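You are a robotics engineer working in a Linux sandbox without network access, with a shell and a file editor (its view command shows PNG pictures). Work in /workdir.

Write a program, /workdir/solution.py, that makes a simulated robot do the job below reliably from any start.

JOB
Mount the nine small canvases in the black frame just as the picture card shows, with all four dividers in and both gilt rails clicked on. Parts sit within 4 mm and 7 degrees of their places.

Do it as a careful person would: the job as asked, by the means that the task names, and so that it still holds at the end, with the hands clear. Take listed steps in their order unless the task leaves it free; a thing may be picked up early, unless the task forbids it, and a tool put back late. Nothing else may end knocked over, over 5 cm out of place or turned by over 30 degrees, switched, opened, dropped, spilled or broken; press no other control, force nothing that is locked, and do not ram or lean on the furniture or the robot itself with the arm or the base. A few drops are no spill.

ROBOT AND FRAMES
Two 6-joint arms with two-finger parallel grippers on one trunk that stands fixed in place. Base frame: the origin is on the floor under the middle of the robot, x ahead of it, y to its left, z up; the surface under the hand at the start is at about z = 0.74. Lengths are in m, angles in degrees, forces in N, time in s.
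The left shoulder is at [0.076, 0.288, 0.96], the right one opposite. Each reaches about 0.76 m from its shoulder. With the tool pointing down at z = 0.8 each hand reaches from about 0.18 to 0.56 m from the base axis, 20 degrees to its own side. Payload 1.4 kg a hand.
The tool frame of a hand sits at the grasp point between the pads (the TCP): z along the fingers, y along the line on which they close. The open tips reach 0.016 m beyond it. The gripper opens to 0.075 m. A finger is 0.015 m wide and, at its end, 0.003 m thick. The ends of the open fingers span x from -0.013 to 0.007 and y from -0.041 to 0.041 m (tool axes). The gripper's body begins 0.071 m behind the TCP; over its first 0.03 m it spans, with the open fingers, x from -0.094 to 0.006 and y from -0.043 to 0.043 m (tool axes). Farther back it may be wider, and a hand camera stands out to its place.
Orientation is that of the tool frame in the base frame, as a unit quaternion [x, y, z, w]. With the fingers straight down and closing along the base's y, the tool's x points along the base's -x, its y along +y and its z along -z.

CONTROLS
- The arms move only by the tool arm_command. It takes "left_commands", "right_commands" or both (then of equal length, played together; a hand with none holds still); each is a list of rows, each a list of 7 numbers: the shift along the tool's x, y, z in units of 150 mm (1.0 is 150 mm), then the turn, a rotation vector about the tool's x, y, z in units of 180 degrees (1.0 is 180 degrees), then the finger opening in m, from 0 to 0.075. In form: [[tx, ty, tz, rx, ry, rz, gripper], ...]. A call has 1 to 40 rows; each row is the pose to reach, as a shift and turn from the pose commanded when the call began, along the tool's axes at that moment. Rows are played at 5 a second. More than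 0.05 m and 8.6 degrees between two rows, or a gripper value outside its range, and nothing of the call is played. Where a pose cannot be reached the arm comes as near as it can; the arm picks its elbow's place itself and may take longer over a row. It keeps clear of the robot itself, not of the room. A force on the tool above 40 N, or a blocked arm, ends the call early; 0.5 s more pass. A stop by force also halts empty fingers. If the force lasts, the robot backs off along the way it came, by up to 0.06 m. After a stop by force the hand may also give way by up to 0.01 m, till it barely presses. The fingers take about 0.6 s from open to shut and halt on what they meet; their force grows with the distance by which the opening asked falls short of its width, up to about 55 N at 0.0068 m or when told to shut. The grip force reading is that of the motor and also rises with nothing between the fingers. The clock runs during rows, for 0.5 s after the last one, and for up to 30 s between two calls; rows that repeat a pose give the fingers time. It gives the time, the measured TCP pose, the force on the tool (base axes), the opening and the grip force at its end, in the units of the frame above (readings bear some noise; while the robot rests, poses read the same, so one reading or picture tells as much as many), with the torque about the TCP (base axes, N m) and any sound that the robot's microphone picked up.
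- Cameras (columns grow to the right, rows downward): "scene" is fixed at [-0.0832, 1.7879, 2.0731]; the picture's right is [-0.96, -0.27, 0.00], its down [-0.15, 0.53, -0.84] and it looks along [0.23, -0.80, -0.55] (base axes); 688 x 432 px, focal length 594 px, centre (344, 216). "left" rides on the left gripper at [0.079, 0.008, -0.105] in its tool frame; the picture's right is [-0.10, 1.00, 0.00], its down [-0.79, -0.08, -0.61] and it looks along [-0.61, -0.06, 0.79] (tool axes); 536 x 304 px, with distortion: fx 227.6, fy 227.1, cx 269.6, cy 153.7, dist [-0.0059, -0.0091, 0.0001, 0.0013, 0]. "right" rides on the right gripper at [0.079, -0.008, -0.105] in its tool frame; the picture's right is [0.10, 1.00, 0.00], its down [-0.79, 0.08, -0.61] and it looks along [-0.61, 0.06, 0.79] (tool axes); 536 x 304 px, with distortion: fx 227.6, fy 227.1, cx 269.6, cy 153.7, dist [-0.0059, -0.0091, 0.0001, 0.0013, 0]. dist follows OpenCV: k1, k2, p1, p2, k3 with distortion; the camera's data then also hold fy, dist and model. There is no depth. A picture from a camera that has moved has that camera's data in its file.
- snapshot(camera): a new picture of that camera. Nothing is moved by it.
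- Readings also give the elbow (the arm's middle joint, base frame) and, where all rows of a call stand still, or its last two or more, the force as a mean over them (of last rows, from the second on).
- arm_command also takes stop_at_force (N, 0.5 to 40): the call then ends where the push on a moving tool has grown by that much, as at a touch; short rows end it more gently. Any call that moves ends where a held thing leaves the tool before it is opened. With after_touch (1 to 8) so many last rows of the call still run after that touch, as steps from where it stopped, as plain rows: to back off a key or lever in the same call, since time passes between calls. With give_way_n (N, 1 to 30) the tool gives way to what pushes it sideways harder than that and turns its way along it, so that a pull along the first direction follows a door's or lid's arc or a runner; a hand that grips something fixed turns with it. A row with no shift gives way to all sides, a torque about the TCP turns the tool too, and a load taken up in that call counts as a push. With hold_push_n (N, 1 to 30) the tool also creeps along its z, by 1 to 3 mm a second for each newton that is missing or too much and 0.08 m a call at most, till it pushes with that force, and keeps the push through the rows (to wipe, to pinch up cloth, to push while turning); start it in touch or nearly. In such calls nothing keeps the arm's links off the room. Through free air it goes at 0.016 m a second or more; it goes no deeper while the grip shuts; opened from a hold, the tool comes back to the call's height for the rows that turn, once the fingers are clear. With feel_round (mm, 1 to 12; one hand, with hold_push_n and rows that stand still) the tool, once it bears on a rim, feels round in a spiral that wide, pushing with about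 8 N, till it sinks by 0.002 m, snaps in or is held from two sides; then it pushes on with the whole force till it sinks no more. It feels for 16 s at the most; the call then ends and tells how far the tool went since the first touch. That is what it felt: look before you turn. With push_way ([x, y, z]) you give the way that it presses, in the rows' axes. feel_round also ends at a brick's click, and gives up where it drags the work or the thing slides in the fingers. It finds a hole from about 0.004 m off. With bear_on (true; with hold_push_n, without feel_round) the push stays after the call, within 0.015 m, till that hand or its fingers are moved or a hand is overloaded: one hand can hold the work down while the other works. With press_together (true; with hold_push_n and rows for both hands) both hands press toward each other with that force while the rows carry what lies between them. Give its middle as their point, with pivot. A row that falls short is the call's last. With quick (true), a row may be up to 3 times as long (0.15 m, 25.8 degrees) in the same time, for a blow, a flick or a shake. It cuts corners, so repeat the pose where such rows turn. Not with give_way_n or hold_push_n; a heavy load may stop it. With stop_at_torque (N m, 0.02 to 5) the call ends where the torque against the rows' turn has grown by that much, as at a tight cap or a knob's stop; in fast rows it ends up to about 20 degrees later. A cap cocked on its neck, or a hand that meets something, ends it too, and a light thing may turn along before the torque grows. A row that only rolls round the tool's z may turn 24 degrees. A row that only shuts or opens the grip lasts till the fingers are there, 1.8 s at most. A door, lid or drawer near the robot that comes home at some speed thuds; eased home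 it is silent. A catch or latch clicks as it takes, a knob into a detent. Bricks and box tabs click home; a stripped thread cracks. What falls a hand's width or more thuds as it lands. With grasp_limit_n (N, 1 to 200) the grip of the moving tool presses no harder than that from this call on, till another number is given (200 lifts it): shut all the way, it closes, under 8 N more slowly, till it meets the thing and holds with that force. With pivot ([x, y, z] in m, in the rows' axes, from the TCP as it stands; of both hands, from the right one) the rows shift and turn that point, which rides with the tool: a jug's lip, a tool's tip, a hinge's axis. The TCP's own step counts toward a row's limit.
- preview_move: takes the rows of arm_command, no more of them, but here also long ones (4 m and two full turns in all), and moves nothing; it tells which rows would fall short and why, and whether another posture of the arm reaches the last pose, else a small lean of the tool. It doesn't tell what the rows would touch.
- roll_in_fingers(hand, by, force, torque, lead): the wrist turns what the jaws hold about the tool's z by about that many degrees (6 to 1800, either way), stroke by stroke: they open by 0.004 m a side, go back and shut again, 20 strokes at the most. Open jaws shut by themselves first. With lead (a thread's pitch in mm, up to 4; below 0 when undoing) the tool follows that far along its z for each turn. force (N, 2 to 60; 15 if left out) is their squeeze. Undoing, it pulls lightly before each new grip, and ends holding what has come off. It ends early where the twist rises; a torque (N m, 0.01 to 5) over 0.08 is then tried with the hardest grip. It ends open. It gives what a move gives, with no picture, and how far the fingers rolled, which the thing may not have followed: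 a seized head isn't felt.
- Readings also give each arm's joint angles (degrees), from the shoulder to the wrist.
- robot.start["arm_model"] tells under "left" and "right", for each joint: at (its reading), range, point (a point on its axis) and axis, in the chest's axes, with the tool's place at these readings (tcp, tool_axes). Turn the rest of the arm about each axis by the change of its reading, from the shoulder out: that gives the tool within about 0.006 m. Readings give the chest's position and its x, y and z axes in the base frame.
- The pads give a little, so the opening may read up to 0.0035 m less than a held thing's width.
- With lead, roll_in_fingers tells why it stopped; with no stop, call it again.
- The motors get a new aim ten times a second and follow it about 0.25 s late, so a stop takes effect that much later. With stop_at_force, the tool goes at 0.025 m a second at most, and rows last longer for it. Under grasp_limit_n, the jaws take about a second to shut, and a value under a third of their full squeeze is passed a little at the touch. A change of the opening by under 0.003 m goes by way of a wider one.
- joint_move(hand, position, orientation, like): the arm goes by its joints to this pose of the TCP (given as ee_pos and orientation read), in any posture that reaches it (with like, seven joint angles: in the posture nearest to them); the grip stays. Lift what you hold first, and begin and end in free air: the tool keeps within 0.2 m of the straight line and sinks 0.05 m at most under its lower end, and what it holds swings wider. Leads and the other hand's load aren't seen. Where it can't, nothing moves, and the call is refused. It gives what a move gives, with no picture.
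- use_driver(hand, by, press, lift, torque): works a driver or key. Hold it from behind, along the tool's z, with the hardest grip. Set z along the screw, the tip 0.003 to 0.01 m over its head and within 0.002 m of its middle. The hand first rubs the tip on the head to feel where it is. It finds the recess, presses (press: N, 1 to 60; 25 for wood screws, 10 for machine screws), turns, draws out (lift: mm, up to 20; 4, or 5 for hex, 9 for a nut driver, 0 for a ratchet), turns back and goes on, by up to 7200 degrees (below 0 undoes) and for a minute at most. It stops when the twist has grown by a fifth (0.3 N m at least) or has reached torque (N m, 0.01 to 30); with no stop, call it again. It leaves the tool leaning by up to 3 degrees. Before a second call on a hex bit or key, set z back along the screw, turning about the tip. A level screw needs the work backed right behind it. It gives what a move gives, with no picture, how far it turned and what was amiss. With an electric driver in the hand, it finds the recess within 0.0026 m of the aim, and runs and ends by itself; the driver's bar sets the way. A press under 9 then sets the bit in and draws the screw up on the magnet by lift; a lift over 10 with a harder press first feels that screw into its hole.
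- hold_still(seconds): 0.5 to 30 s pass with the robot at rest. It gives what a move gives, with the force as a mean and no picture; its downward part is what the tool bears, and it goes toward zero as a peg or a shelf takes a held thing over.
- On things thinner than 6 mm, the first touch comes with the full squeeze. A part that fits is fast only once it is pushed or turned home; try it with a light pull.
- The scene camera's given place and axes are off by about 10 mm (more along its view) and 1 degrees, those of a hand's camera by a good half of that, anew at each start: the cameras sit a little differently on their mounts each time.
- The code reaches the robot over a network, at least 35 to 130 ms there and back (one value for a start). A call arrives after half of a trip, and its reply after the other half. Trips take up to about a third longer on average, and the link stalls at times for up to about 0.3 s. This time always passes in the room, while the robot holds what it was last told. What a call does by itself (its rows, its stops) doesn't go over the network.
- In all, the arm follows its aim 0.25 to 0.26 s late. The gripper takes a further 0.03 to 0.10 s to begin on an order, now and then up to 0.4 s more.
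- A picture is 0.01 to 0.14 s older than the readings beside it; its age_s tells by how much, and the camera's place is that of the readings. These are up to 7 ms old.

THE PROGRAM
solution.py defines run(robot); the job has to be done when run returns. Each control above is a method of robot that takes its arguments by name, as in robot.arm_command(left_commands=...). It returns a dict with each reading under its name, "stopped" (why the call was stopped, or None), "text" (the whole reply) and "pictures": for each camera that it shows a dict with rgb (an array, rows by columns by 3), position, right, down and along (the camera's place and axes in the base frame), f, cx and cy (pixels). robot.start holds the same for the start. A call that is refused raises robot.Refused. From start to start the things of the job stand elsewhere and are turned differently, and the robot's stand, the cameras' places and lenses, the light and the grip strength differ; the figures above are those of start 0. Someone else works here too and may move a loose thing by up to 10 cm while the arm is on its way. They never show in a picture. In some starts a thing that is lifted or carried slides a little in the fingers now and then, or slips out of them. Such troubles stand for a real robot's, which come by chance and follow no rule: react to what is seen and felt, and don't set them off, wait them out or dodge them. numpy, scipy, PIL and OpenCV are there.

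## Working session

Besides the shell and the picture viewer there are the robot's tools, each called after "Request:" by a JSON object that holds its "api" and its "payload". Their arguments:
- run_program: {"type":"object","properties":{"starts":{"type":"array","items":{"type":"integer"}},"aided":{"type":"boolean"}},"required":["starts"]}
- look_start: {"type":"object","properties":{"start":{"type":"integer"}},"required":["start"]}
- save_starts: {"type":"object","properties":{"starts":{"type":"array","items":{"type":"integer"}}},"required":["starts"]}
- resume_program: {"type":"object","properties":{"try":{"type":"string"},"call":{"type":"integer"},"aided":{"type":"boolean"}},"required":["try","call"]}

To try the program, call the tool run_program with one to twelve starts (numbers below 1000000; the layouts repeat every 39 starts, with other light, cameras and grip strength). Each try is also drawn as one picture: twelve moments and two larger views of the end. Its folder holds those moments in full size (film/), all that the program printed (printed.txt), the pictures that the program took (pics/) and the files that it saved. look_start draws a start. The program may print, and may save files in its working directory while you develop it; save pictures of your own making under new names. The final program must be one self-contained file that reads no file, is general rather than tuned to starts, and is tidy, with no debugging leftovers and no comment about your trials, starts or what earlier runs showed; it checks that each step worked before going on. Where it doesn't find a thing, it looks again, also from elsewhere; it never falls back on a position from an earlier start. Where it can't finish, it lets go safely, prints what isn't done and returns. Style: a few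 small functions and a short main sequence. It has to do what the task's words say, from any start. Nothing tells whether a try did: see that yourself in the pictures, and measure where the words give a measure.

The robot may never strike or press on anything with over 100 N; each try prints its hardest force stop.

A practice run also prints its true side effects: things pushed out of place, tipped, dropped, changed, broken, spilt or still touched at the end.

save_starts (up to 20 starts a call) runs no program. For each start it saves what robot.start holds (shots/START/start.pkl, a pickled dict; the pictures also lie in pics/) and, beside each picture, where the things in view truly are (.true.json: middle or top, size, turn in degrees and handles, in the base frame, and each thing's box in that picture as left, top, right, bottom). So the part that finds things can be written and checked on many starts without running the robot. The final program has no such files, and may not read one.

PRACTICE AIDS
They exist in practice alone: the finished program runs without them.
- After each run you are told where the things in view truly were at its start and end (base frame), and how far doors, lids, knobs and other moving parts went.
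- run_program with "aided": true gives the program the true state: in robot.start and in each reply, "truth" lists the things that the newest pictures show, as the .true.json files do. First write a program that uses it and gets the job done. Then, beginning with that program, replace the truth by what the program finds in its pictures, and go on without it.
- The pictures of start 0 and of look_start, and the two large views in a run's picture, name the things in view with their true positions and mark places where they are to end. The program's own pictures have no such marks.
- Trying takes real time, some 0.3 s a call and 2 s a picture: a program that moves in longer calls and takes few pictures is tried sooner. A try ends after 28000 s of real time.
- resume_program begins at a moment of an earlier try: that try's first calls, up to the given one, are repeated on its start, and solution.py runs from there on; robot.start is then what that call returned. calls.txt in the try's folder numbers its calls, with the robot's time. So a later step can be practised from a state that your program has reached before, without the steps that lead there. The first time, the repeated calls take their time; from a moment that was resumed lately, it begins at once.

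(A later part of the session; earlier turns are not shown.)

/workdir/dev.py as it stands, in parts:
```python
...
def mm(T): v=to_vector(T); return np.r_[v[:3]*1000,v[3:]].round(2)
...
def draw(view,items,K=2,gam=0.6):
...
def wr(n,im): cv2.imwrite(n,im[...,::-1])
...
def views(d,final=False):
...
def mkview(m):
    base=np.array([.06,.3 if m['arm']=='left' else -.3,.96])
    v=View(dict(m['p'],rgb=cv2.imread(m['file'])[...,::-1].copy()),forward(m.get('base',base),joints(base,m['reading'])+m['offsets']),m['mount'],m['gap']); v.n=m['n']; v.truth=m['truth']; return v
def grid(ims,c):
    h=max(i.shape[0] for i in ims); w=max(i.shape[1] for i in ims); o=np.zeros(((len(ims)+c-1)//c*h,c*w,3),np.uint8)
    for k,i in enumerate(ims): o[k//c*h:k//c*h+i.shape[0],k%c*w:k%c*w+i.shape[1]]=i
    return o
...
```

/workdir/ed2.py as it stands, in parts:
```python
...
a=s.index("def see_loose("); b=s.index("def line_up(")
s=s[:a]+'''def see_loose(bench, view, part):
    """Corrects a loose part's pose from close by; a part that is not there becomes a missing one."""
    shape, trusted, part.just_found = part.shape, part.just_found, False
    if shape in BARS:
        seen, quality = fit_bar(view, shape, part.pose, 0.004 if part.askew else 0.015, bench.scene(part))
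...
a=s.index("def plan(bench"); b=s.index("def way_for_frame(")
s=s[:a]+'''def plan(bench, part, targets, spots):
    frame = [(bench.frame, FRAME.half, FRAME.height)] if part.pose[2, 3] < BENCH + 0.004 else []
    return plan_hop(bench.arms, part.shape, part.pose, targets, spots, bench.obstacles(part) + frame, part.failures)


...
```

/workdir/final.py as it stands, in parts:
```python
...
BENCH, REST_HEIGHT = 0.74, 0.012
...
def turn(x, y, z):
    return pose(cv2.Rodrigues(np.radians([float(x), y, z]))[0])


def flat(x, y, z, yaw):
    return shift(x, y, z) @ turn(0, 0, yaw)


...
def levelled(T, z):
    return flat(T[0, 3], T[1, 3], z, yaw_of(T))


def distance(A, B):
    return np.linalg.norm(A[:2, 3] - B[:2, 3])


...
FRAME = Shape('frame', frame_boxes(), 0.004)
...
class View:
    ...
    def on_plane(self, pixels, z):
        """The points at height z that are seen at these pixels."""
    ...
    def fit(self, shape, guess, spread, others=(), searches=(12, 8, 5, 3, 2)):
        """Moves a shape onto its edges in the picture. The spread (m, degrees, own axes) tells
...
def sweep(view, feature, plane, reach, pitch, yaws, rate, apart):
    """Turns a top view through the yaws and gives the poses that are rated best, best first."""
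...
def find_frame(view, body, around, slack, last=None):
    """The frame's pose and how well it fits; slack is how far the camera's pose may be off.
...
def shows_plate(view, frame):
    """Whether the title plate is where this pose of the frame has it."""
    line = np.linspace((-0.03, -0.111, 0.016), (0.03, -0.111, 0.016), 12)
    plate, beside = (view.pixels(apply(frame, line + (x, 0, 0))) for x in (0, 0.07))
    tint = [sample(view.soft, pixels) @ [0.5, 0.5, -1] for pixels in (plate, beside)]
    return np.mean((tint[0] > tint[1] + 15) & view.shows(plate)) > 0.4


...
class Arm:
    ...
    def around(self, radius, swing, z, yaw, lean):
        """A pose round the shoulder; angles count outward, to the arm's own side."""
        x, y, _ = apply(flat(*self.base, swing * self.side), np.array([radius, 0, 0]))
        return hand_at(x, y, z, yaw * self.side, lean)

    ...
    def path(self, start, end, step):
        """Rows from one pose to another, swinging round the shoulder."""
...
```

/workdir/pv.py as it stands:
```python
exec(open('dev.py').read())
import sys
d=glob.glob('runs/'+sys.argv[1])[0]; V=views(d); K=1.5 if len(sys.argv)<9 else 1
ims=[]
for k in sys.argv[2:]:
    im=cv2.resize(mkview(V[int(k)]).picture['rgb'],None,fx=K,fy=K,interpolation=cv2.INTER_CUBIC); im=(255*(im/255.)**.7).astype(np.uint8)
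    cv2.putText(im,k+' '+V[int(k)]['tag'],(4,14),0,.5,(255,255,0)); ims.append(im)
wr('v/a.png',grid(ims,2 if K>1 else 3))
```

View /workdir/v/b.png

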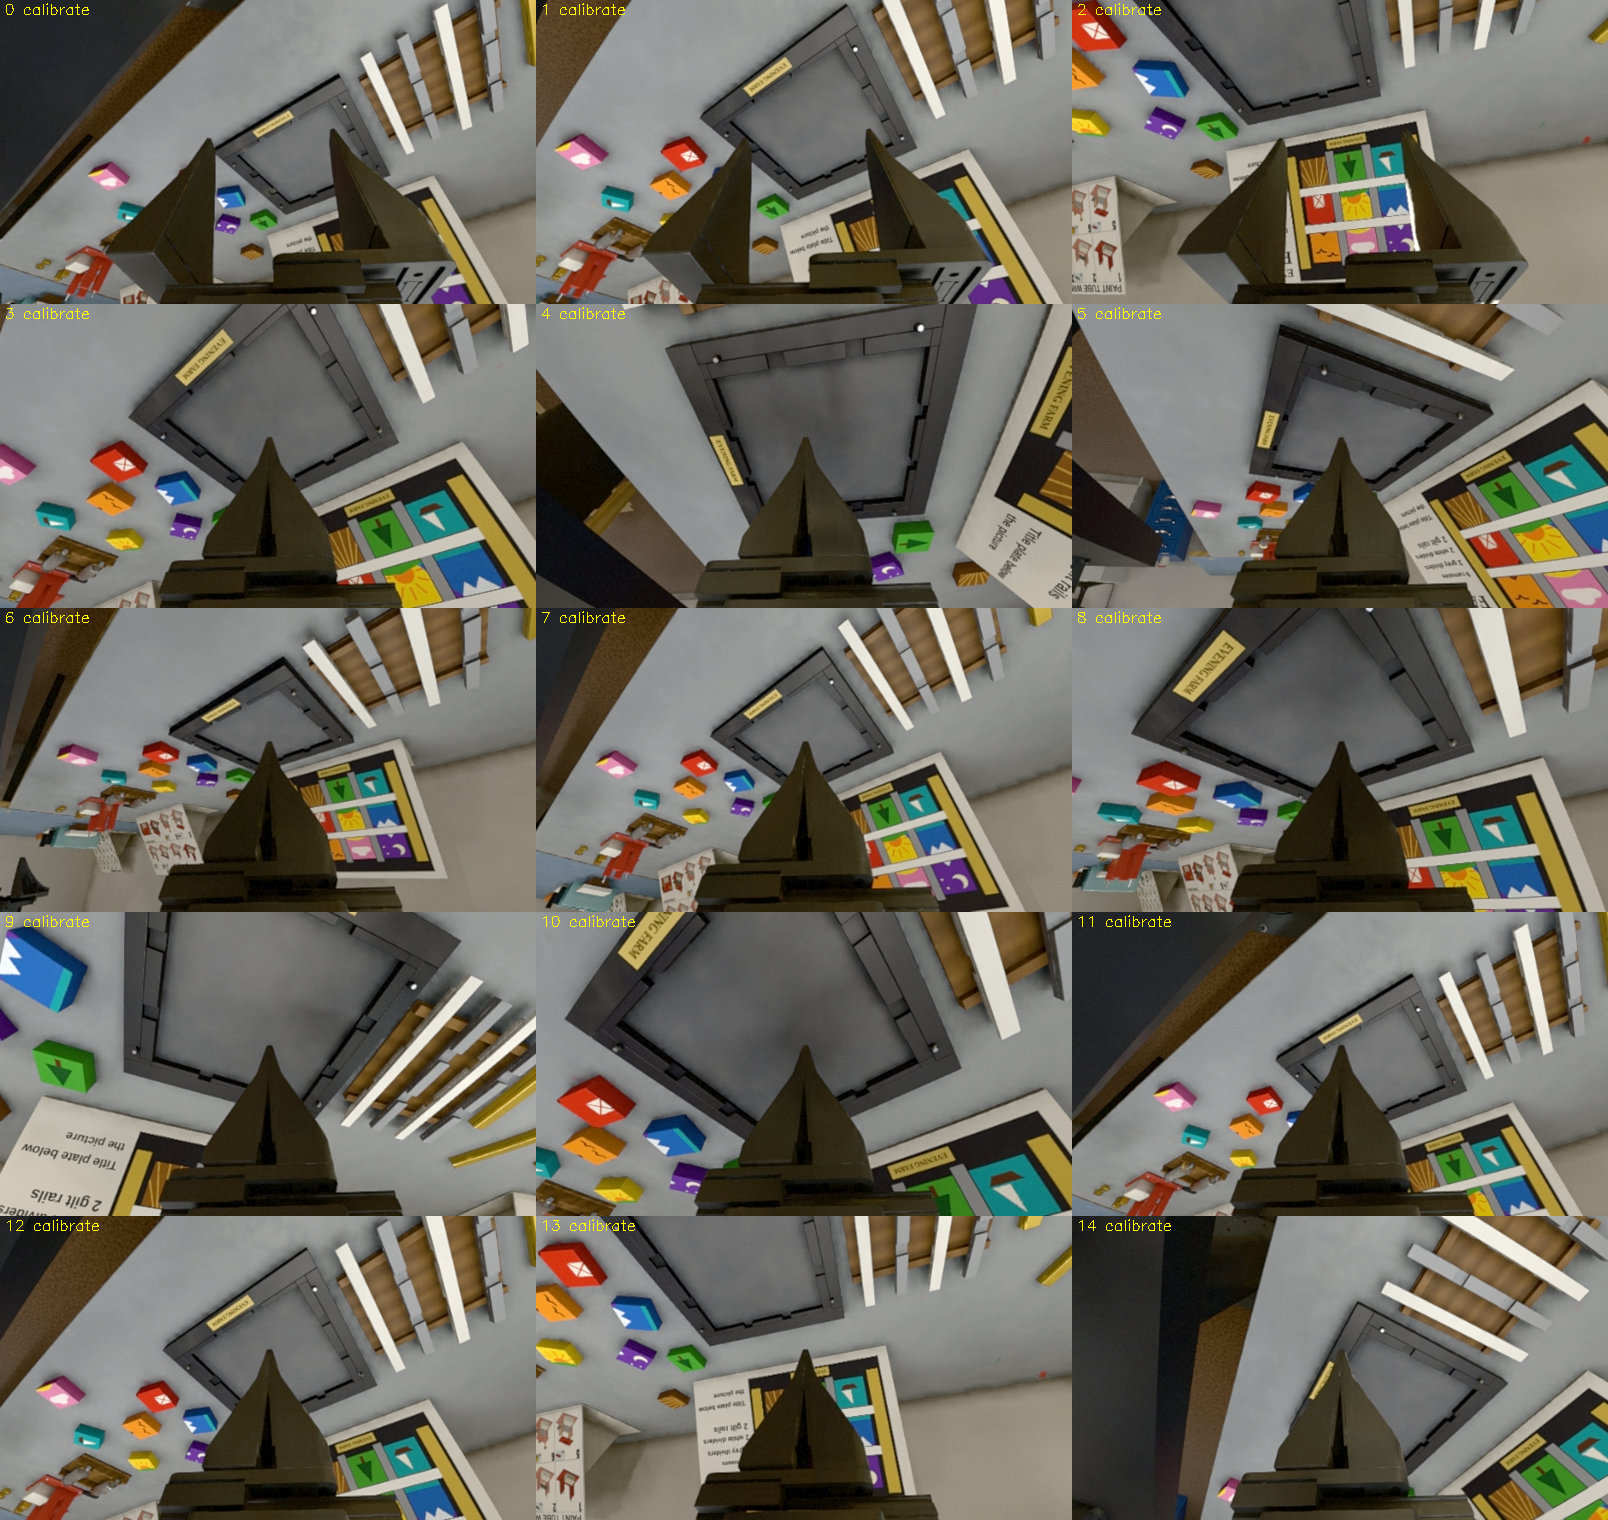

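View /workdir/v/a.png

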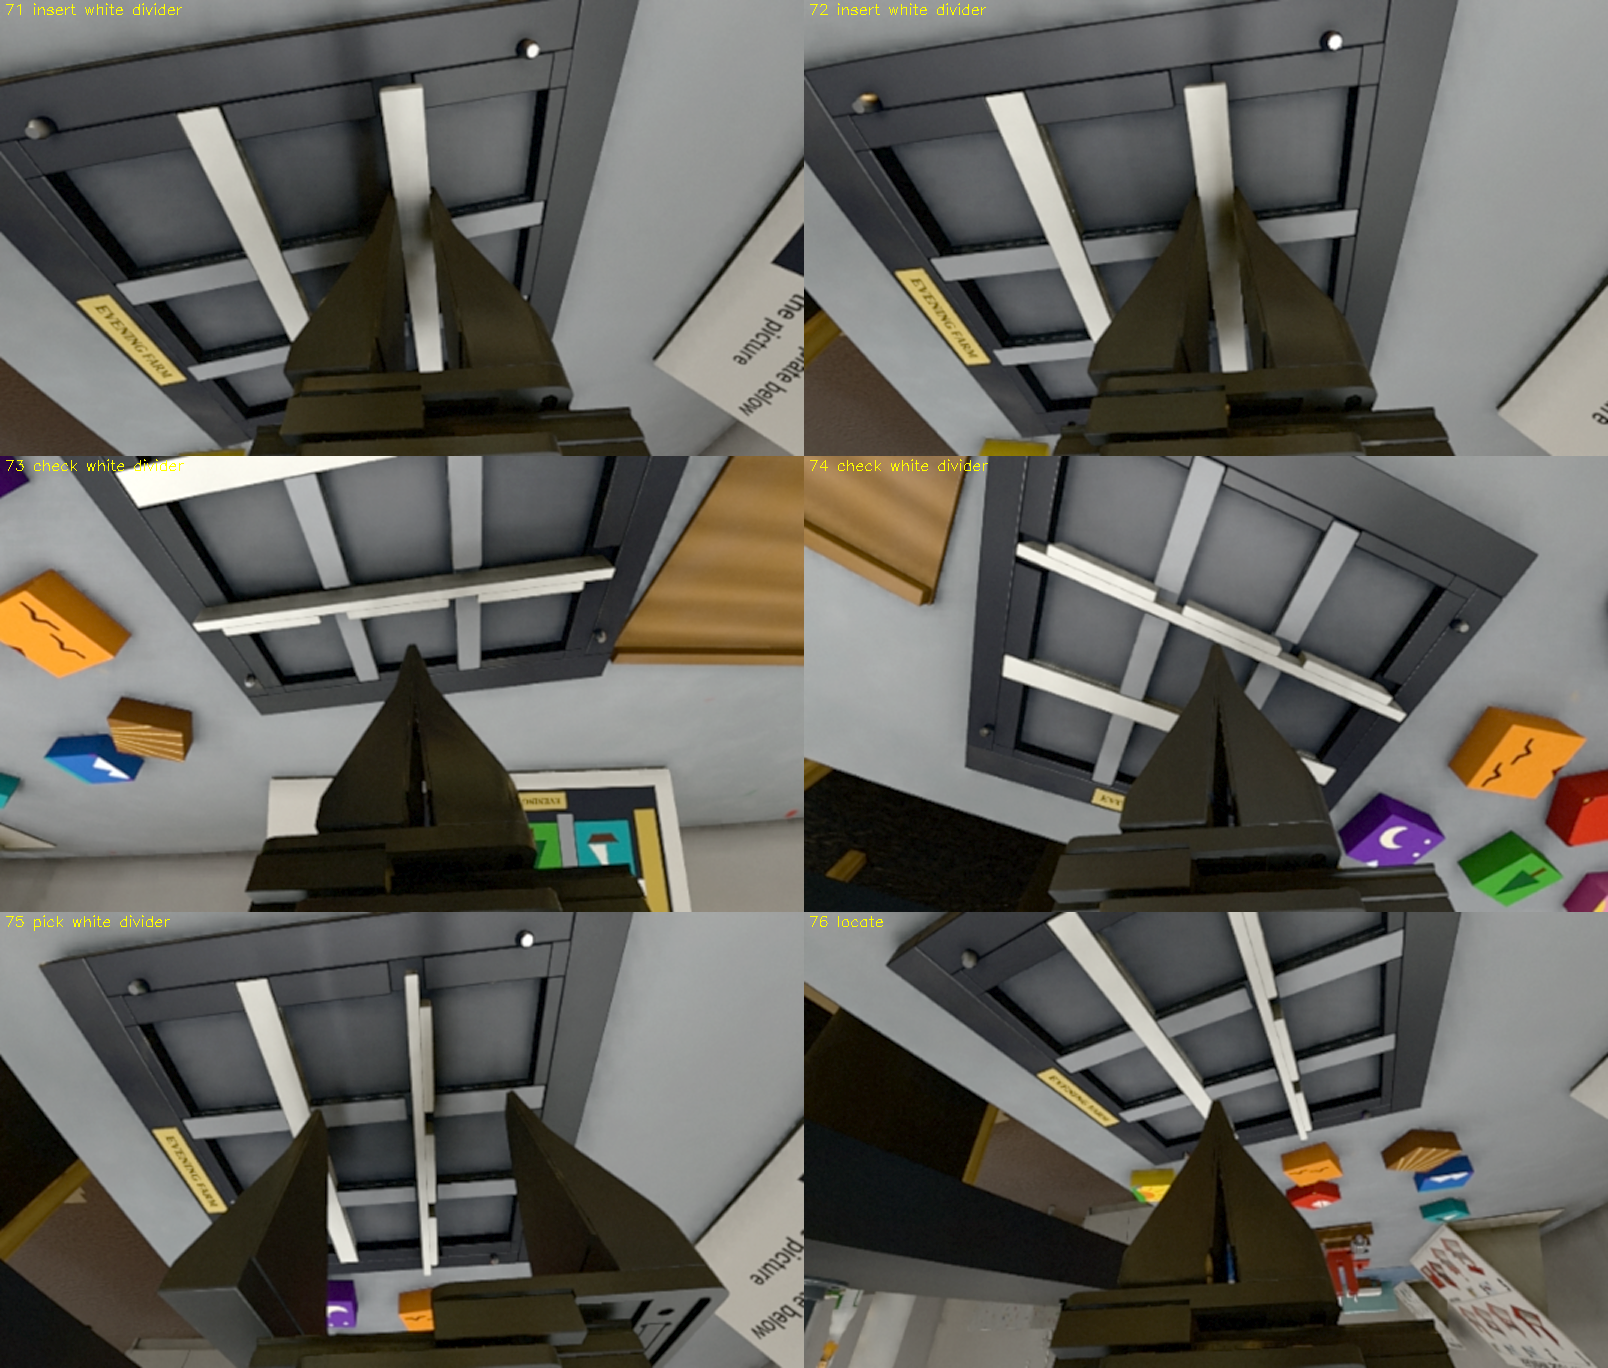

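```bash
cd /workdir && cat > t46.py <<'E'
exec(open('dev.py').read())
V=views('runs/037_start33'); ims=[]
for k,m in enumerate(V):
    v=mkview(m); t=[t for t in v.truth if 'frame' in t['name']]
    f,q=find_frame(v,FRAME,v.on_plane([268,110],BENCH)[0],1)
    print(k,'%.2f'%q,f is not None and mm(f),t and t[0]['centre'], m['offsets'])
    if f is not None and k in (0,1,3,11,12,6): ims.append(draw(v,[(FRAME,f)],K=1.5))
wr('v/a.png',grid(ims,2))
E
python3 t46.py; grep -h "^calibrate" runs/03[4-7]*/log.txt | awk '{print $3}' | sort | uniq -c
```

```text
0 0.51 [434.65  62.18 752.67  -6.55   7.34 -93.95] [0.462, 0.02, 0.751] [0. 0. 0. 0. 0. 0.]
1 0.88 [456.2   37.55 730.88  -1.25   4.89 -90.7 ] [0.462, 0.02, 0.751] [0. 0. 0. 0. 0. 0.]
2 0.36 [ 944.07   -6.08  766.16   -7.08  -10.31 -109.56] [0.462, 0.02, 0.751] [0. 0. 0. 0. 0. 0.]
3 0.84 [455.2   34.51 735.17  -1.39   4.86 -91.03] [0.462, 0.02, 0.751] [0. 0. 0. 0. 0. 0.]
4 0.92 [469.26   9.22 740.25  -0.22  -1.08 -90.75] [0.462, 0.02, 0.751] [ 0.   -0.19 -0.28 -4.01  0.28 -0.07]
5 0.96 [472.82  14.95 739.12  -1.21   0.07 -88.6 ] [0.462, 0.02, 0.751] [-0.   -0.21 -0.22 -3.7   1.04  2.23]
6 0.94 [471.03   9.21 738.38   0.11  -0.07 -91.58] [0.462, 0.02, 0.751] [ 0.    0.01 -0.17 -4.12  0.98 -0.85]
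7 0.92 [469.06   8.63 739.42   0.16   0.36 -91.57] [0.462, 0.02, 0.751] [ 0.    0.26 -0.13 -4.43  0.94 -0.89]
8 0.86 [439.27  14.52 740.59  -0.03  -0.09 -91.74] [0.433, 0.027, 0.751] [-0.    0.15 -0.19 -4.37  1.01 -0.89]
9 0.00 False [0.433, 0.027, 0.751] [-0.    0.15 -0.19 -4.37  1.01 -0.89]
10 0.87 [438.55  13.5  739.18  -0.02  -0.15 -91.81] [0.433, 0.027, 0.751] [-0.    0.15 -0.19 -4.37  1.01 -0.89]
11 0.44 [419.76  39.41 765.53  -3.01   6.89 -88.73] [0.433, 0.027, 0.751] [-0.    0.15 -0.19 -4.37  1.01 -0.89]
12 0.34 [430.58  42.83 763.16  -4.13   8.   -88.72] [0.433, 0.027, 0.751] [-0.    0.15 -0.19 -4.37  1.01 -0.89]
13 0.00 False [0.433, 0.027, 0.751] [-0.    0.15 -0.19 -4.37  1.01 -0.89]
14 0.44 [ 438.32   89.8   745.19   -4.41    4.06 -179.51] [0.433, 0.027, 0.751] [-0.    0.15 -0.19 -4.37  1.01 -0.89]
15 0.36 [ 824.95  -18.19  752.06   -7.61   -7.09 -108.68] [0.433, 0.027, 0.751] [-0.    0.15 -0.19 -4.37  1.01 -0.89]
16 0.45 [421.27  39.38 764.47  -2.61   6.14 -88.84] [0.433, 0.027, 0.751] [-0.    0.15 -0.19 -4.37  1.01 -0.89]
17 0.34 [429.95  42.23 763.2   -4.14   7.82 -88.66] [0.433, 0.027, 0.751] [-0.    0.15 -0.19 -4.37  1.01 -0.89]
18 0.00 False [0.433, 0.027, 0.751] [-0.    0.15 -0.19 -4.37  1.01 -0.89]
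19 0.44 [ 439.     89.57  745.47   -4.01    3.97 -179.48] [0.433, 0.027, 0.751] [-0.    0.15 -0.19 -4.37  1.01 -0.89]
20 0.36 [ 825.38  -18.43  751.03   -7.81   -7.08 -108.79] [0.433, 0.027, 0.751] [-0.    0.15 -0.19 -4.37  1.01 -0.89]
      1 2
      1 4
      2 5
      2 7
     60 8
```

View /workdir/v/a.png

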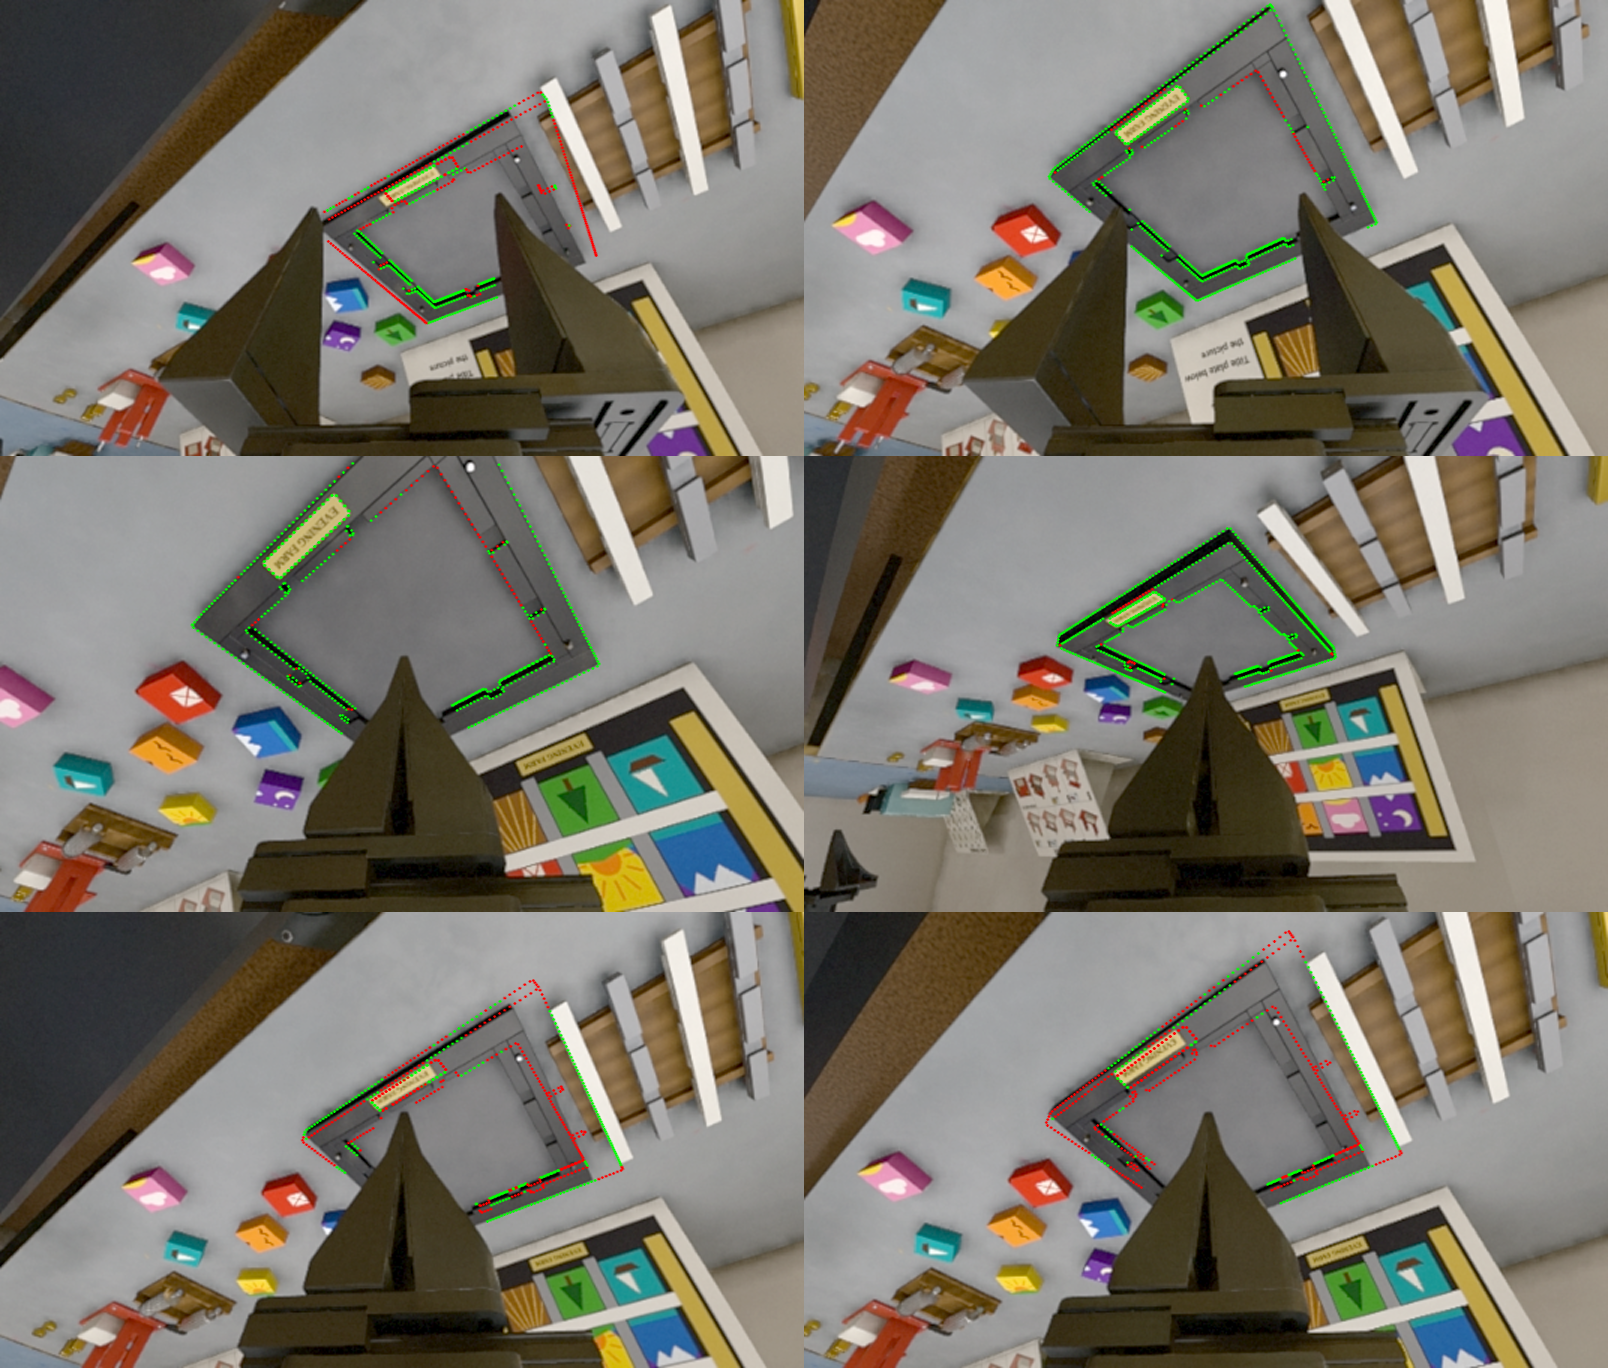

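```bash
cd /workdir && cat > t47.py <<'E'
exec(open('dev.py').read())
import sys
def find2(view, body, around, slack, last=None, plans=((20, 20, 14, 14, 10, 6, 4),)):
    def rate(top):
        total = 0
        for axis, side in itertools.product((0, 1), (1, -1)):
            step = np.roll(top, 2 * side, axis) - np.roll(top, -2 * side, axis)
            step = np.nan_to_num(np.clip(step / 0.5, 0, 1), nan=0.2)
            step = cv2.blur(cv2.dilate(step, np.ones((5, 1) if axis == 0 else (1, 5))), (56, 1) if axis == 0 else (1, 56))
            total = total + np.roll(step, 30 * side, axis) / 4
        return total
    tried=[]; res=[]
    for T in sweep(view, np.log(view.soft.max(2) + 15), flat(*around[:2], BENCH + 0.012, 0), 0.4, 0.004, range(0, 90, 4), rate, (15, 15)):
        if len(tried) < 2 and all(distance(T, other) > 0.03 for other in tried):
            tried.append(T); row=[]
            spread = slack * np.array([0.03, 0.03, 0.03, 8, 8, 8])
            for s in plans:
                U, _ = view.fit(body, levelled(T, BENCH), spread, searches=s); best=0
                for yaw in (0, 90, 180, 270):
                    turned, quality = view.fit(body, U @ turn(0, 0, yaw), spread, searches=(4, 3, 2))
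                    if quality > best and shows_plate(view, turned): best=quality
                row.append(best)
            res.append(row)
    return np.max(res,0) if res else np.zeros(len(plans))
plans=((20, 20, 14, 14, 10, 6, 4),(10,10,8,8,6,4),(6,6,6,5,5,4))
out=[]
for d in sorted(glob.glob('runs/'+sys.argv[1])):
    V=views(d); 
    for arm in ('left','right'):
        ms=[m for m in V if m['arm']==arm and m['tag']=='calibrate']
        if len(ms)<4: continue
        r=[]
        for m in ms[:2]+(ms[11:13] if len(ms)>14 else []):
            v=mkview(dict(m,mount=ms[3]['mount']) if m in ms[:2] else m) if False else mkview({**m,'mount':ms[3]['mount']} if m['n']<ms[3]['n'] else m)
            r.append(find2(v,FRAME,v.on_plane([268,110],BENCH)[0],1,None,plans))
        out+=r; print(d,arm,np.ravel(r).round(2),flush=True)
out=np.array(out); print((out>.6).mean(0),(out[:,:2].max(1)>.6).mean(),(out[:,[0,2]].max(1)>.6).mean(),(out.max(1)>.6).mean())
E
python3 t47.py '037*' > o1.txt & python3 t47.py '036*' > o2.txt; wait; cat o1.txt o2.txt
```

```text
runs/037_start17 left [0.   0.   0.   0.77 0.77 0.77]
runs/037_start17 right [0.86 0.86 0.86 0.9  0.9  0.9 ]
runs/037_start20 left [0.96 0.96 0.   0.9  0.9  0.47]
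runs/037_start20 right [0.92 0.92 0.92 0.81 0.81 0.81]
runs/037_start24 left [0.94 0.94 0.94 0.92 0.92 0.92]
runs/037_start24 right [0.8  0.8  0.54 0.91 0.91 0.7 ]
runs/037_start3 left [0 0 0 0 0 0]
runs/037_start3 right [0.96 0.96 0.96 0.96 0.96 0.96]
runs/037_start31 left [0.9  0.   0.9  0.88 0.88 0.88]
runs/037_start31 right [0.97 0.97 0.57 0.9  0.9  0.4 ]
runs/037_start32 left [0.91 0.91 0.   0.89 0.89 0.89]
runs/037_start32 right [0.94 0.43 0.   0.91 0.91 0.91]
runs/037_start33 left [0.92 0.92 0.92 0.88 0.88 0.88 0.44 0.44 0.57 0.34 0.85 0.56]
runs/037_start34 left [0.   0.   0.   0.95 0.95 0.95]
runs/037_start34 right [0.87 0.87 0.87 0.9  0.9  0.9 ]
runs/037_start35 left [0.97 0.97 0.97 0.94 0.19 0.17]
runs/037_start35 right [1.   0.53 0.53 0.53 0.53 0.53]
runs/037_start36 left [0.   0.   0.   0.94 0.94 0.45]
runs/037_start36 right [0.95 0.95 0.96 0.95 0.95 0.95]
runs/037_start38 left [0.   0.   0.   0.24 0.24 0.22]
runs/037_start38 right [0.99 0.3  0.3  0.95 0.95 0.95]
runs/037_start8 left [0.83 0.83 0.83 0.96 0.96 0.96]
runs/037_start8 right [0.93 0.94 0.93 0.9  0.9  0.9 ]
[0.79 0.71 0.56] 0.8125 0.7916666666666666 0.8125
runs/036_start10 left [0.92 0.92 0.92 0.92 0.92 0.92]
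runs/036_start10 right [0.   0.   0.   0.91 0.91 0.91]
runs/036_start13 left [0.56 0.43 0.96 0.9  0.9  0.9 ]
runs/036_start13 right [0.95 0.41 0.42 0.93 0.62 0.61]
runs/036_start16 left [0.41 0.   0.   0.89 0.89 0.89]
runs/036_start16 right [0.91 0.   0.   0.87 0.   0.  ]
runs/036_start17 left [0.   0.   0.   0.77 0.77 0.77]
runs/036_start17 right [0.87 0.87 0.87 0.9  0.9  0.9 ]
runs/036_start20 left [0.97 0.97 0.   0.89 0.89 0.42]
runs/036_start20 right [0.92 0.92 0.92 0.8  0.8  0.8 ]
runs/036_start21 left [0.   0.   0.   0.91 0.91 0.91]
runs/036_start21 right [0.96 0.96 0.1  0.89 0.89 0.89]
runs/036_start25 left [0.97 0.   0.97 0.95 0.95 0.  ]
runs/036_start25 right [0.92 0.92 0.92 0.8  0.8  0.8 ]
runs/036_start26 left [0.86 0.86 0.86 0.83 0.83 0.83]
runs/036_start26 right [0.93 0.   0.   0.89 0.89 0.  ]
runs/036_start27 left [0.97 0.97 0.   0.   0.   0.  ]
runs/036_start27 right [0.97 0.27 0.28 0.9  0.9  0.54]
runs/036_start28 left [0.   0.   0.   0.92 0.   0.  ]
runs/036_start28 right [0.32 0.14 0.   0.94 0.94 0.68]
runs/036_start8 left [0.83 0.83 0.83 0.96 0.96 0.96]
runs/036_start8 right [0.94 0.94 0.94 0.9  0.9  0.9 ]
runs/036_start9 left [0.27 0.28 0.29 0.92 0.92 0.92]
runs/036_start9 right [0.93 0.93 0.93 0.91 0.91 0.91]
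[0.81 0.67 0.56] 0.8125 0.8333333333333334 0.8333333333333334
```

```bash
cd /workdir && cat > t48.py <<'E'
exec(open('dev.py').read())
for d in sorted(glob.glob('runs/03[3-7]*')):
    if not os.path.exists(d+'/views.pkl'): continue
    V=views(d); n=[sum(m['arm']==a and m['tag']=='calibrate' for m in V) for a in('left','right')]
    if n!=[11,11]: print(d,n)
E
python3 t48.py; python3 pv.py 037_start3 0 1 2 3 4 5 6 7 8; cp v/a.png v/b.png;  python3 pv.py 037_start38 0 1 2 3 4 5 6 7 8; python3 -c "
import cv2,numpy as np
cv2.imwrite('v/a.png',np.vstack([cv2.imread('v/b.png')[:608],cv2.imread('v/a.png')[:608]]))"
```

```text
runs/033_start13 [11, 38]
runs/034_start8 [0, 0]
runs/035_start13 [11, 32]
runs/035_start24 [19, 11]
runs/037_start33 [21, 0]
```

View /workdir/v/a.png

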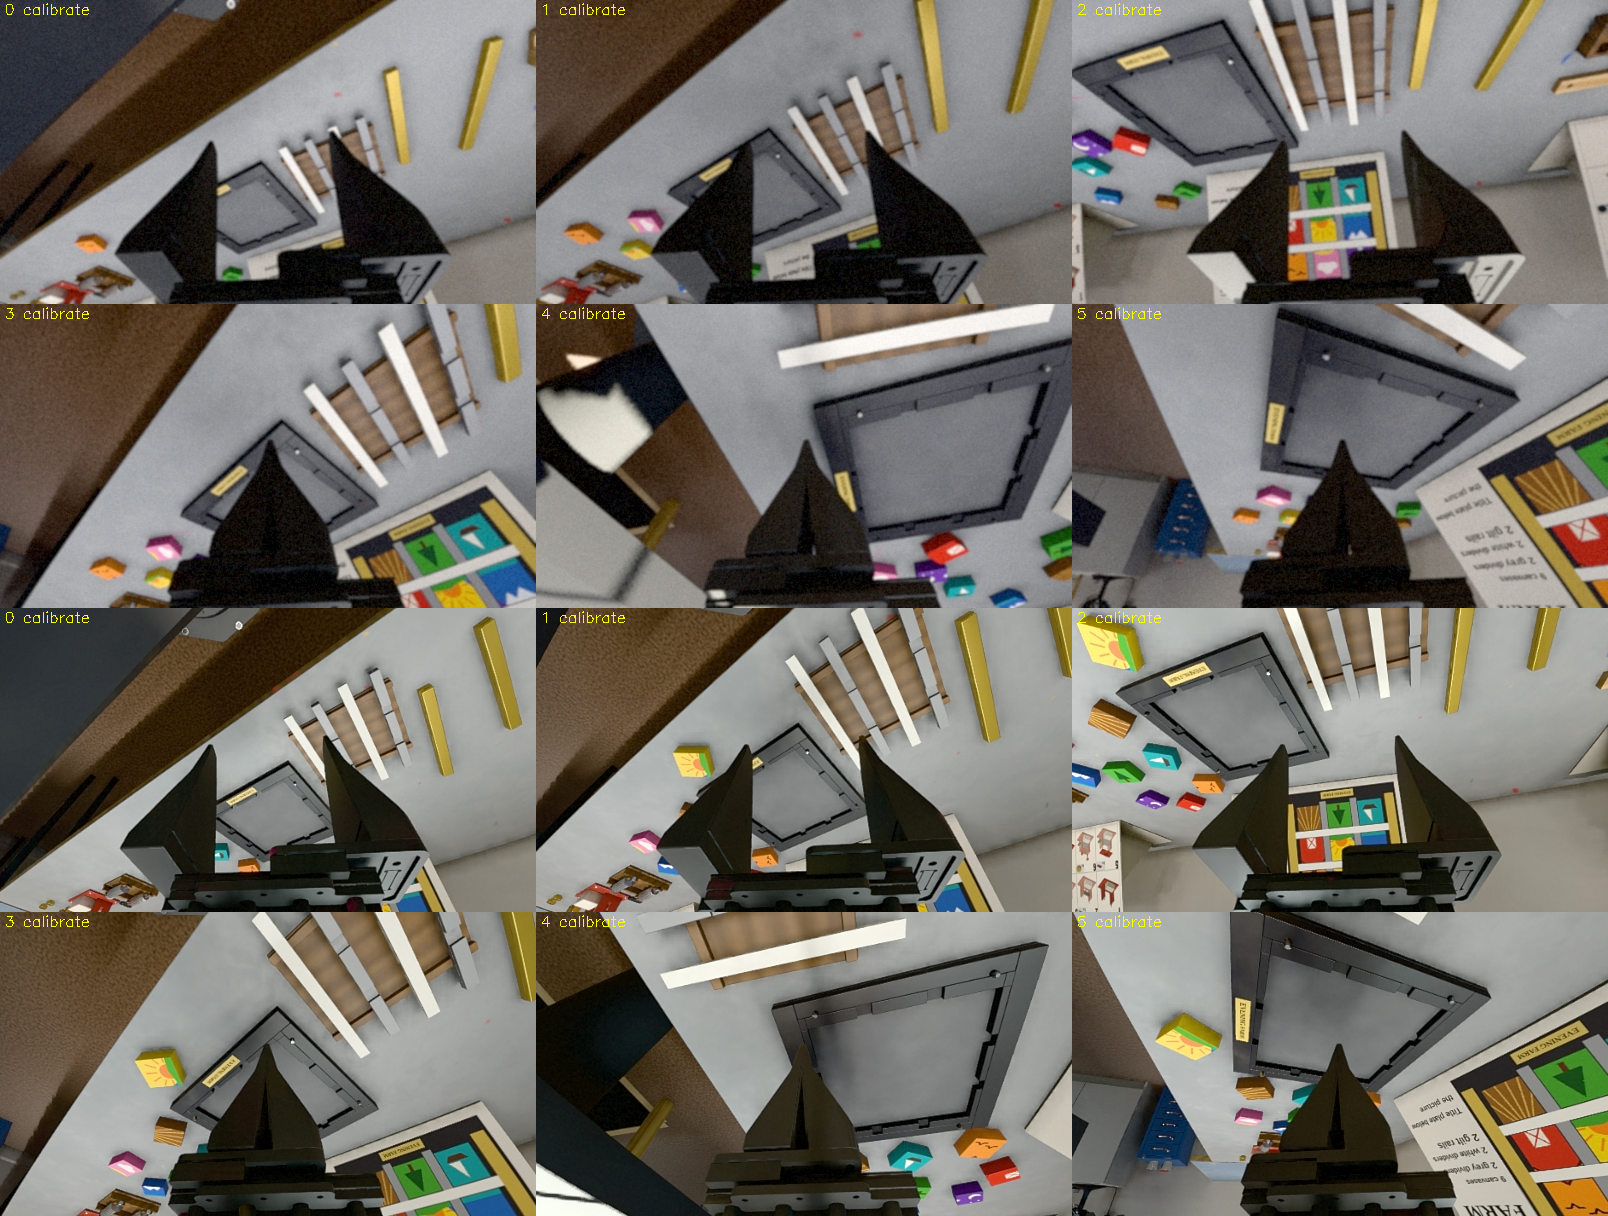

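```bash
cd /workdir && cat t40.py; for r in 035 036 037; do python3 t40.py $r | tail -30; done
```

```text
import glob,re,sys
import numpy as np
for d in sorted(sum((glob.glob('runs/'+p+'_start*') for p in sys.argv[1:]),[])):
    plan=None
    try: L=open(d+'/log.txt').read().split('\n')
    except: continue
    for l in L:
        if ' PLAN ' in l: plan=l; held=[]
        if 'held' in l: h=re.search(r'held (\S+).*T\((.*?)\)',l); held=h and h.groups()
        if 'line up' in l: lu=l[l.index('['):]
        if 'stroke' in l and 'divider' in plan:
            m=re.search(r'PLAN (\w+) divider (\S+) (\w+) side (\S+) lean (\S+) \[(.*?)\] \[(.*?)\]',plan); t=np.array(m[7].split(),float)
            base=np.array([60,300 if m[3]=='left' else -300]); r=t[:2]-base
            v=np.array(l[l.index('[')+1:l.index(']')].split(),float)
            face=(t[3]+float(m[4])+180)%360-180; sw=np.degrees(np.arctan2(r[1],r[0]))
            print(d[5:].ljust(12),m[1].ljust(5),m[3].ljust(5),'lean',m[5].rjust(2),'r %3.0f face %4.0f rel %4.0f'%(np.hypot(*r),face,face-sw),'try',l.split()[1],'FAIL' if v[2]>(4.5 if m[1]=='grey' else 2.25) else ' ok ',v[[0,1,2,5]].round(1),re.search('TRUE.*\)',l)[0] if 'TRUE(' in l else '')
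036_start20  white left  lean  0 r 507 face  -94 rel  -50 try 0  ok  [ 0.1 -0.   0.9  0.2] TRUE(-0 1 z 0..0 yaw 0)
036_start21  grey  left  lean  0 r 450 face    1 rel   44 try 0  ok  [ 1.5 -0.4 -0.8  0. ] TRUE(0 1 z 0..0 yaw 0)
036_start21  grey  left  lean  0 r 497 face    1 rel   49 try 0  ok  [ 1.4  0.2 -0.7  0.6] TRUE(0 0 z 0..0 yaw 0)
036_start21  white left  lean  0 r 449 face  -89 rel  -40 try 0  ok  [-0.  -0.1  0.2 -0.1] TRUE(0 0 z 0..0 yaw 0)
036_start21  white left  lean  0 r 494 face  -89 rel  -46 try 0  ok  [-0.5 -0.   1.9  0.1] TRUE(-1 -1 z 0..0 yaw 0)
036_start25  grey  left  lean  0 r 462 face    0 rel   40 try 0  ok  [ 0.6 -0.1 -0.8  0.1] TRUE(0 0 z 0..0 yaw 0)
036_start25  grey  left  lean  8 r 509 face    0 rel   46 try 0  ok  [ 1.  -0.7 -0.6  0.1] TRUE(0 1 z 0..0 yaw 0)
036_start25  white left  lean  0 r 460 face  -90 rel  -44 try 0  ok  [0.1 0.2 0.6 0.1] TRUE(0 0 z 0..0 yaw 0)
036_start25  white left  lean  8 r 509 face  -90 rel  -49 try 0  ok  [0.4 0.1 0.5 0.2] TRUE(-0 0 z 0..0 yaw 0)
036_start26  grey  left  lean  0 r 433 face    1 rel   41 try 0  ok  [ 1.6 -0.6 -0.4 -0. ] TRUE(0 2 z 0..1 yaw 0)
036_start26  grey  left  lean  0 r 479 face    1 rel   46 try 0  ok  [ 1.4 -0.3  0.4  0.1] TRUE(0 1 z 0..2 yaw 1)
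036_start26  white left  lean  0 r 431 face  -89 rel  -44 try 0  ok  [ 0.2  0.   0.7 -0.2] TRUE(0 0 z 0..1 yaw 0)
036_start26  white left  lean  0 r 479 face  -89 rel  -49 try 0 FAIL [0.2 1.2 3.6 0.4] TRUE(-1 1 z 3..5 yaw 1)
036_start27  grey  left  lean  0 r 439 face    5 rel   46 try 0  ok  [ 1.7 -0.7  0.4 -0.2] TRUE(0 1 z 0..2 yaw 0)
036_start27  grey  left  lean  0 r 487 face    5 rel   51 try 0  ok  [ 0.8 -1.   1.7 -0. ] TRUE(1 1 z 0..3 yaw 0)
036_start27  white left  lean  0 r 439 face  -85 rel  -38 try 0  ok  [ 1.5 -0.  -0.8 -0.1] TRUE(0 1 z 0..0 yaw 0)
036_start27  white left  lean  0 r 482 face  -85 rel  -44 try 0  ok  [ 0.2  0.  -0.5 -0.1] TRUE(-0 0 z 0..0 yaw 0)
036_start28  grey  left  lean  0 r 441 face   -3 rel   35 try 0  ok  [ 1.   0.1 -0.4  0.5] TRUE(0 -1 z 0..0 yaw 0)
036_start28  grey  left  lean  0 r 479 face   -4 rel   41 try 0  ok  [ 1.5 -0.4 -1.   0.3] TRUE(0 -1 z 0..0 yaw 1)
036_start28  white left  lean  0 r 432 face  -94 rel  -50 try 0  ok  [ 0.4 -0.  -1.1  0.4] TRUE(-0 -0 z 0..0 yaw 0)
036_start28  white left  lean  0 r 484 face  -94 rel  -55 try 0  ok  [0.1 0.4 0.1 0.2] TRUE(0 -1 z 0..0 yaw -1)
036_start8   grey  left  lean  0 r 381 face    4 rel   35 try 0  ok  [-0.5  0.6  3.5  0.6] TRUE(1 1 z 0..0 yaw 1)
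036_start8   grey  left  lean  0 r 431 face    4 rel   42 try 0  ok  [0.7 0.1 1.6 0.1] TRUE(-1 1 z 0..0 yaw 0)
036_start8   white left  lean  0 r 385 face  -86 rel  -48 try 0  ok  [ 0.2  0.1 -0.1 -0.2] TRUE(0 1 z 0..0 yaw 0)
036_start8   white left  lean  0 r 436 face  -86 rel  -54 try 0  ok  [0.6 0.  0.1 0.1] TRUE(1 0 z 0..2 yaw 0)
036_start9   grey  left  lean  0 r 448 face   -8 rel   35 try 0  ok  [6.2 2.  2.6 0.3] TRUE(-3 6 z 0..11 yaw 0)
036_start9   grey  left  lean  0 r 456 face   -9 rel   34 try 0  ok  [ 1.4 -0.8 -0.2 -0.2] TRUE(0 1 z 0..1 yaw 0)
036_start9   grey  left  lean  0 r 495 face   -9 rel   41 try 0  ok  [ 1.1 -0.4 -0.1 -0.1] TRUE(-1 1 z 0..1 yaw 0)
036_start9   white left  lean  0 r 448 face  -99 rel  -50 try 0  ok  [ 0.2 -0.5 -0.4  0. ] TRUE(0 1 z 0..0 yaw 0)
036_start9   white left  lean  8 r 497 face  -99 rel  -55 try 0  ok  [-0.5  0.2  1.   0. ] TRUE(0 1 z 0..0 yaw 0)
037_start31  grey  left  lean  0 r 460 face    2 rel   47 try 0  ok  [ 1.4 -0.3 -0.5  0.1] TRUE(0 1 z 0..0 yaw 1)
037_start31  white left  lean  0 r 411 face  -88 rel  -43 try 0  ok  [ 0.3 -0.5 -0.8 -0.3] TRUE(1 -0 z 0..0 yaw 0)
037_start31  white left  lean  0 r 459 face  -88 rel  -49 try 0  ok  [ 0.6  0.4 -0.7  0. ] TRUE(-0 0 z 0..0 yaw 0)
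037_start32  grey  left  lean  0 r 414 face    3 rel   40 try 0  ok  [ 1.2 -0.7 -1.  -0.2] TRUE(-0 1 z 0..0 yaw 1)
037_start32  grey  left  lean  0 r 459 face    3 rel   46 try 0  ok  [ 1.4 -1.  -0.5 -0.2] TRUE(0 0 z 0..1 yaw 0)
037_start32  white left  lean  0 r 411 face  -87 rel  -45 try 0  ok  [ 0.1 -0.4  0.6 -0.2] TRUE(0 1 z 0..0 yaw 0)
037_start32  white left  lean  0 r 460 face  -87 rel  -50 try 0 FAIL [ 3.9  4.4  9.8 -0.2] TRUE(-4 4 z 9..10 yaw 0)
037_start32  white right lean  8 r 498 face   94 rel   53 try 0  ok  [ 0.5 -0.6 -0.2 -0. ] TRUE(0 1 z 0..0 yaw 0)
037_start34  grey  left  lean  0 r 496 face    0 rel   48 try 0  ok  [ 1.8 -0.1 -0.   0.3] TRUE(1 0 z 0..0 yaw 0)
037_start34  grey  left  lean  8 r 548 face    0 rel   52 try 0  ok  [ 1.1 -0.7 -0.2 -0. ] TRUE(-0 2 z 0..0 yaw 0)
037_start34  white left  lean  0 r 501 face  -91 rel  -38 try 0  ok  [ 0.6 -0.7 -0.9 -0.5] TRUE(-0 1 z 0..2 yaw 0)
037_start34  white left  lean  8 r 543 face  -90 rel  -42 try 0  ok  [ 2.6 -0.4 -0.3 -0.1] TRUE(1 1 z 0..1 yaw 0)
037_start35  grey  left  lean  0 r 458 face    1 rel   41 try 0  ok  [ 1.1 -0.2 -0.   0.1] TRUE(0 1 z 0..0 yaw 1)
037_start35  grey  left  lean  8 r 502 face    0 rel   45 try 0  ok  [ 3.6  0.4  3.5 -0. ] TRUE(0 4 z 0..10 yaw 0)
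037_start35  grey  right lean  0 r 436 face    2 rel  -34 try 0  ok  [ 0.9  0.5  0.1 -0.1] TRUE(-0 -1 z 0..1 yaw 0)
037_start35  white left  lean  0 r 450 face  -88 rel  -43 try 0  ok  [ 1.2 -0.2  0.2 -0.1] TRUE(-0 -1 z 0..0 yaw 0)
037_start35  white left  lean  8 r 502 face  -89 rel  -49 try 0  ok  [ 0.4  0.5 -0.4  0.1] TRUE(-0 -1 z 0..0 yaw 0)
037_start36  grey  left  lean  8 r 519 face    3 rel   54 try 0  ok  [ 0.8 -0.3 -0.5  0.3] TRUE(1 1 z 0..0 yaw 0)
037_start36  grey  right lean 16 r 359 face    2 rel  -20 try 0 FAIL [0.6 0.3 5.3 0.2] TRUE(1 -4 z 0..10 yaw 0)
037_start36  grey  right lean  0 r 360 face    3 rel  -19 try 0  ok  [ 1.2  0.3  0.1 -0.1] TRUE(0 1 z 0..1 yaw 0)
037_start36  white right lean  8 r 341 face   93 rel   64 try 0  ok  [ 1.2 -0.2 -0.6 -0. ] TRUE(0 2 z 0..1 yaw 0)
037_start36  white left  lean 16 r 566 face  -88 rel  -38 try 0  ok  [ 0.3 -0.2  0.3  0. ] TRUE(1 1 z 0..0 yaw 0)
037_start38  grey  left  lean  0 r 488 face    0 rel   45 try 0  ok  [ 0.7  0.  -0.2  0.4] TRUE(-0 0 z 0..0 yaw 0)
037_start38  grey  left  lean 16 r 545 face   -1 rel   49 try 0  ok  [ 1.3 -0.7  0.1 -0.1] TRUE(-0 1 z 0..1 yaw 0)
037_start38  white left  lean  0 r 496 face  -91 rel  -41 try 0  ok  [ 0.4 -0.2 -1.6  0. ] TRUE(-0 1 z 0..1 yaw 0)
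037_start38  white left  lean  8 r 541 face  -91 rel  -46 try 0  ok  [-0.7  0.1  1.3  0.2] TRUE(-0 0 z 0..0 yaw 1)
037_start8   grey  left  lean  0 r 382 face    4 rel   35 try 0  ok  [ 0.6  0.  -0.1  0.4] TRUE(-0 -1 z 0..0 yaw 0)
037_start8   grey  left  lean  0 r 430 face    4 rel   43 try 0  ok  [ 1.3 -0.7 -0.7  0.1] TRUE(1 1 z 0..1 yaw 0)
037_start8   white left  lean  0 r 383 face  -87 rel  -49 try 0  ok  [0.8 0.5 0.5 0.2] TRUE(0 0 z 0..0 yaw 0)
037_start8   white left  lean  0 r 433 face  -87 rel  -55 try 0  ok  [0.1 0.1 0.1 0. ] TRUE(-0 1 z 0..0 yaw 1)/workdir/t40.py:16: SyntaxWarning: invalid escape sequence '\)'
  print(d[5:].ljust(12),m[1].ljust(5),m[3].ljust(5),'lean',m[5].rjust(2),'r %3.0f face %4.0f rel %4.0f'%(np.hypot(*r),face,face-sw),'try',l.split()[1],'FAIL' if v[2]>(4.5 if m[1]=='grey' else 2.25) else ' ok ',v[[0,1,2,5]].round(1),re.search('TRUE.*\)',l)[0] if 'TRUE(' in l else '')
/workdir/t40.py:16: SyntaxWarning: invalid escape sequence '\)'
  print(d[5:].ljust(12),m[1].ljust(5),m[3].ljust(5),'lean',m[5].rjust(2),'r %3.0f face %4.0f rel %4.0f'%(np.hypot(*r),face,face-sw),'try',l.split()[1],'FAIL' if v[2]>(4.5 if m[1]=='grey' else 2.25) else ' ok ',v[[0,1,2,5]].round(1),re.search('TRUE.*\)',l)[0] if 'TRUE(' in l else '')
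/workdir/t40.py:16: SyntaxWarning: invalid escape sequence '\)'
  print(d[5:].ljust(12),m[1].ljust(5),m[3].ljust(5),'lean',m[5].rjust(2),'r %3.0f face %4.0f rel %4.0f'%(np.hypot(*r),face,face-sw),'try',l.split()[1],'FAIL' if v[2]>(4.5 if m[1]=='grey' else 2.25) else ' ok ',v[[0,1,2,5]].round(1),re.search('TRUE.*\)',l)[0] if 'TRUE(' in l else '')
```

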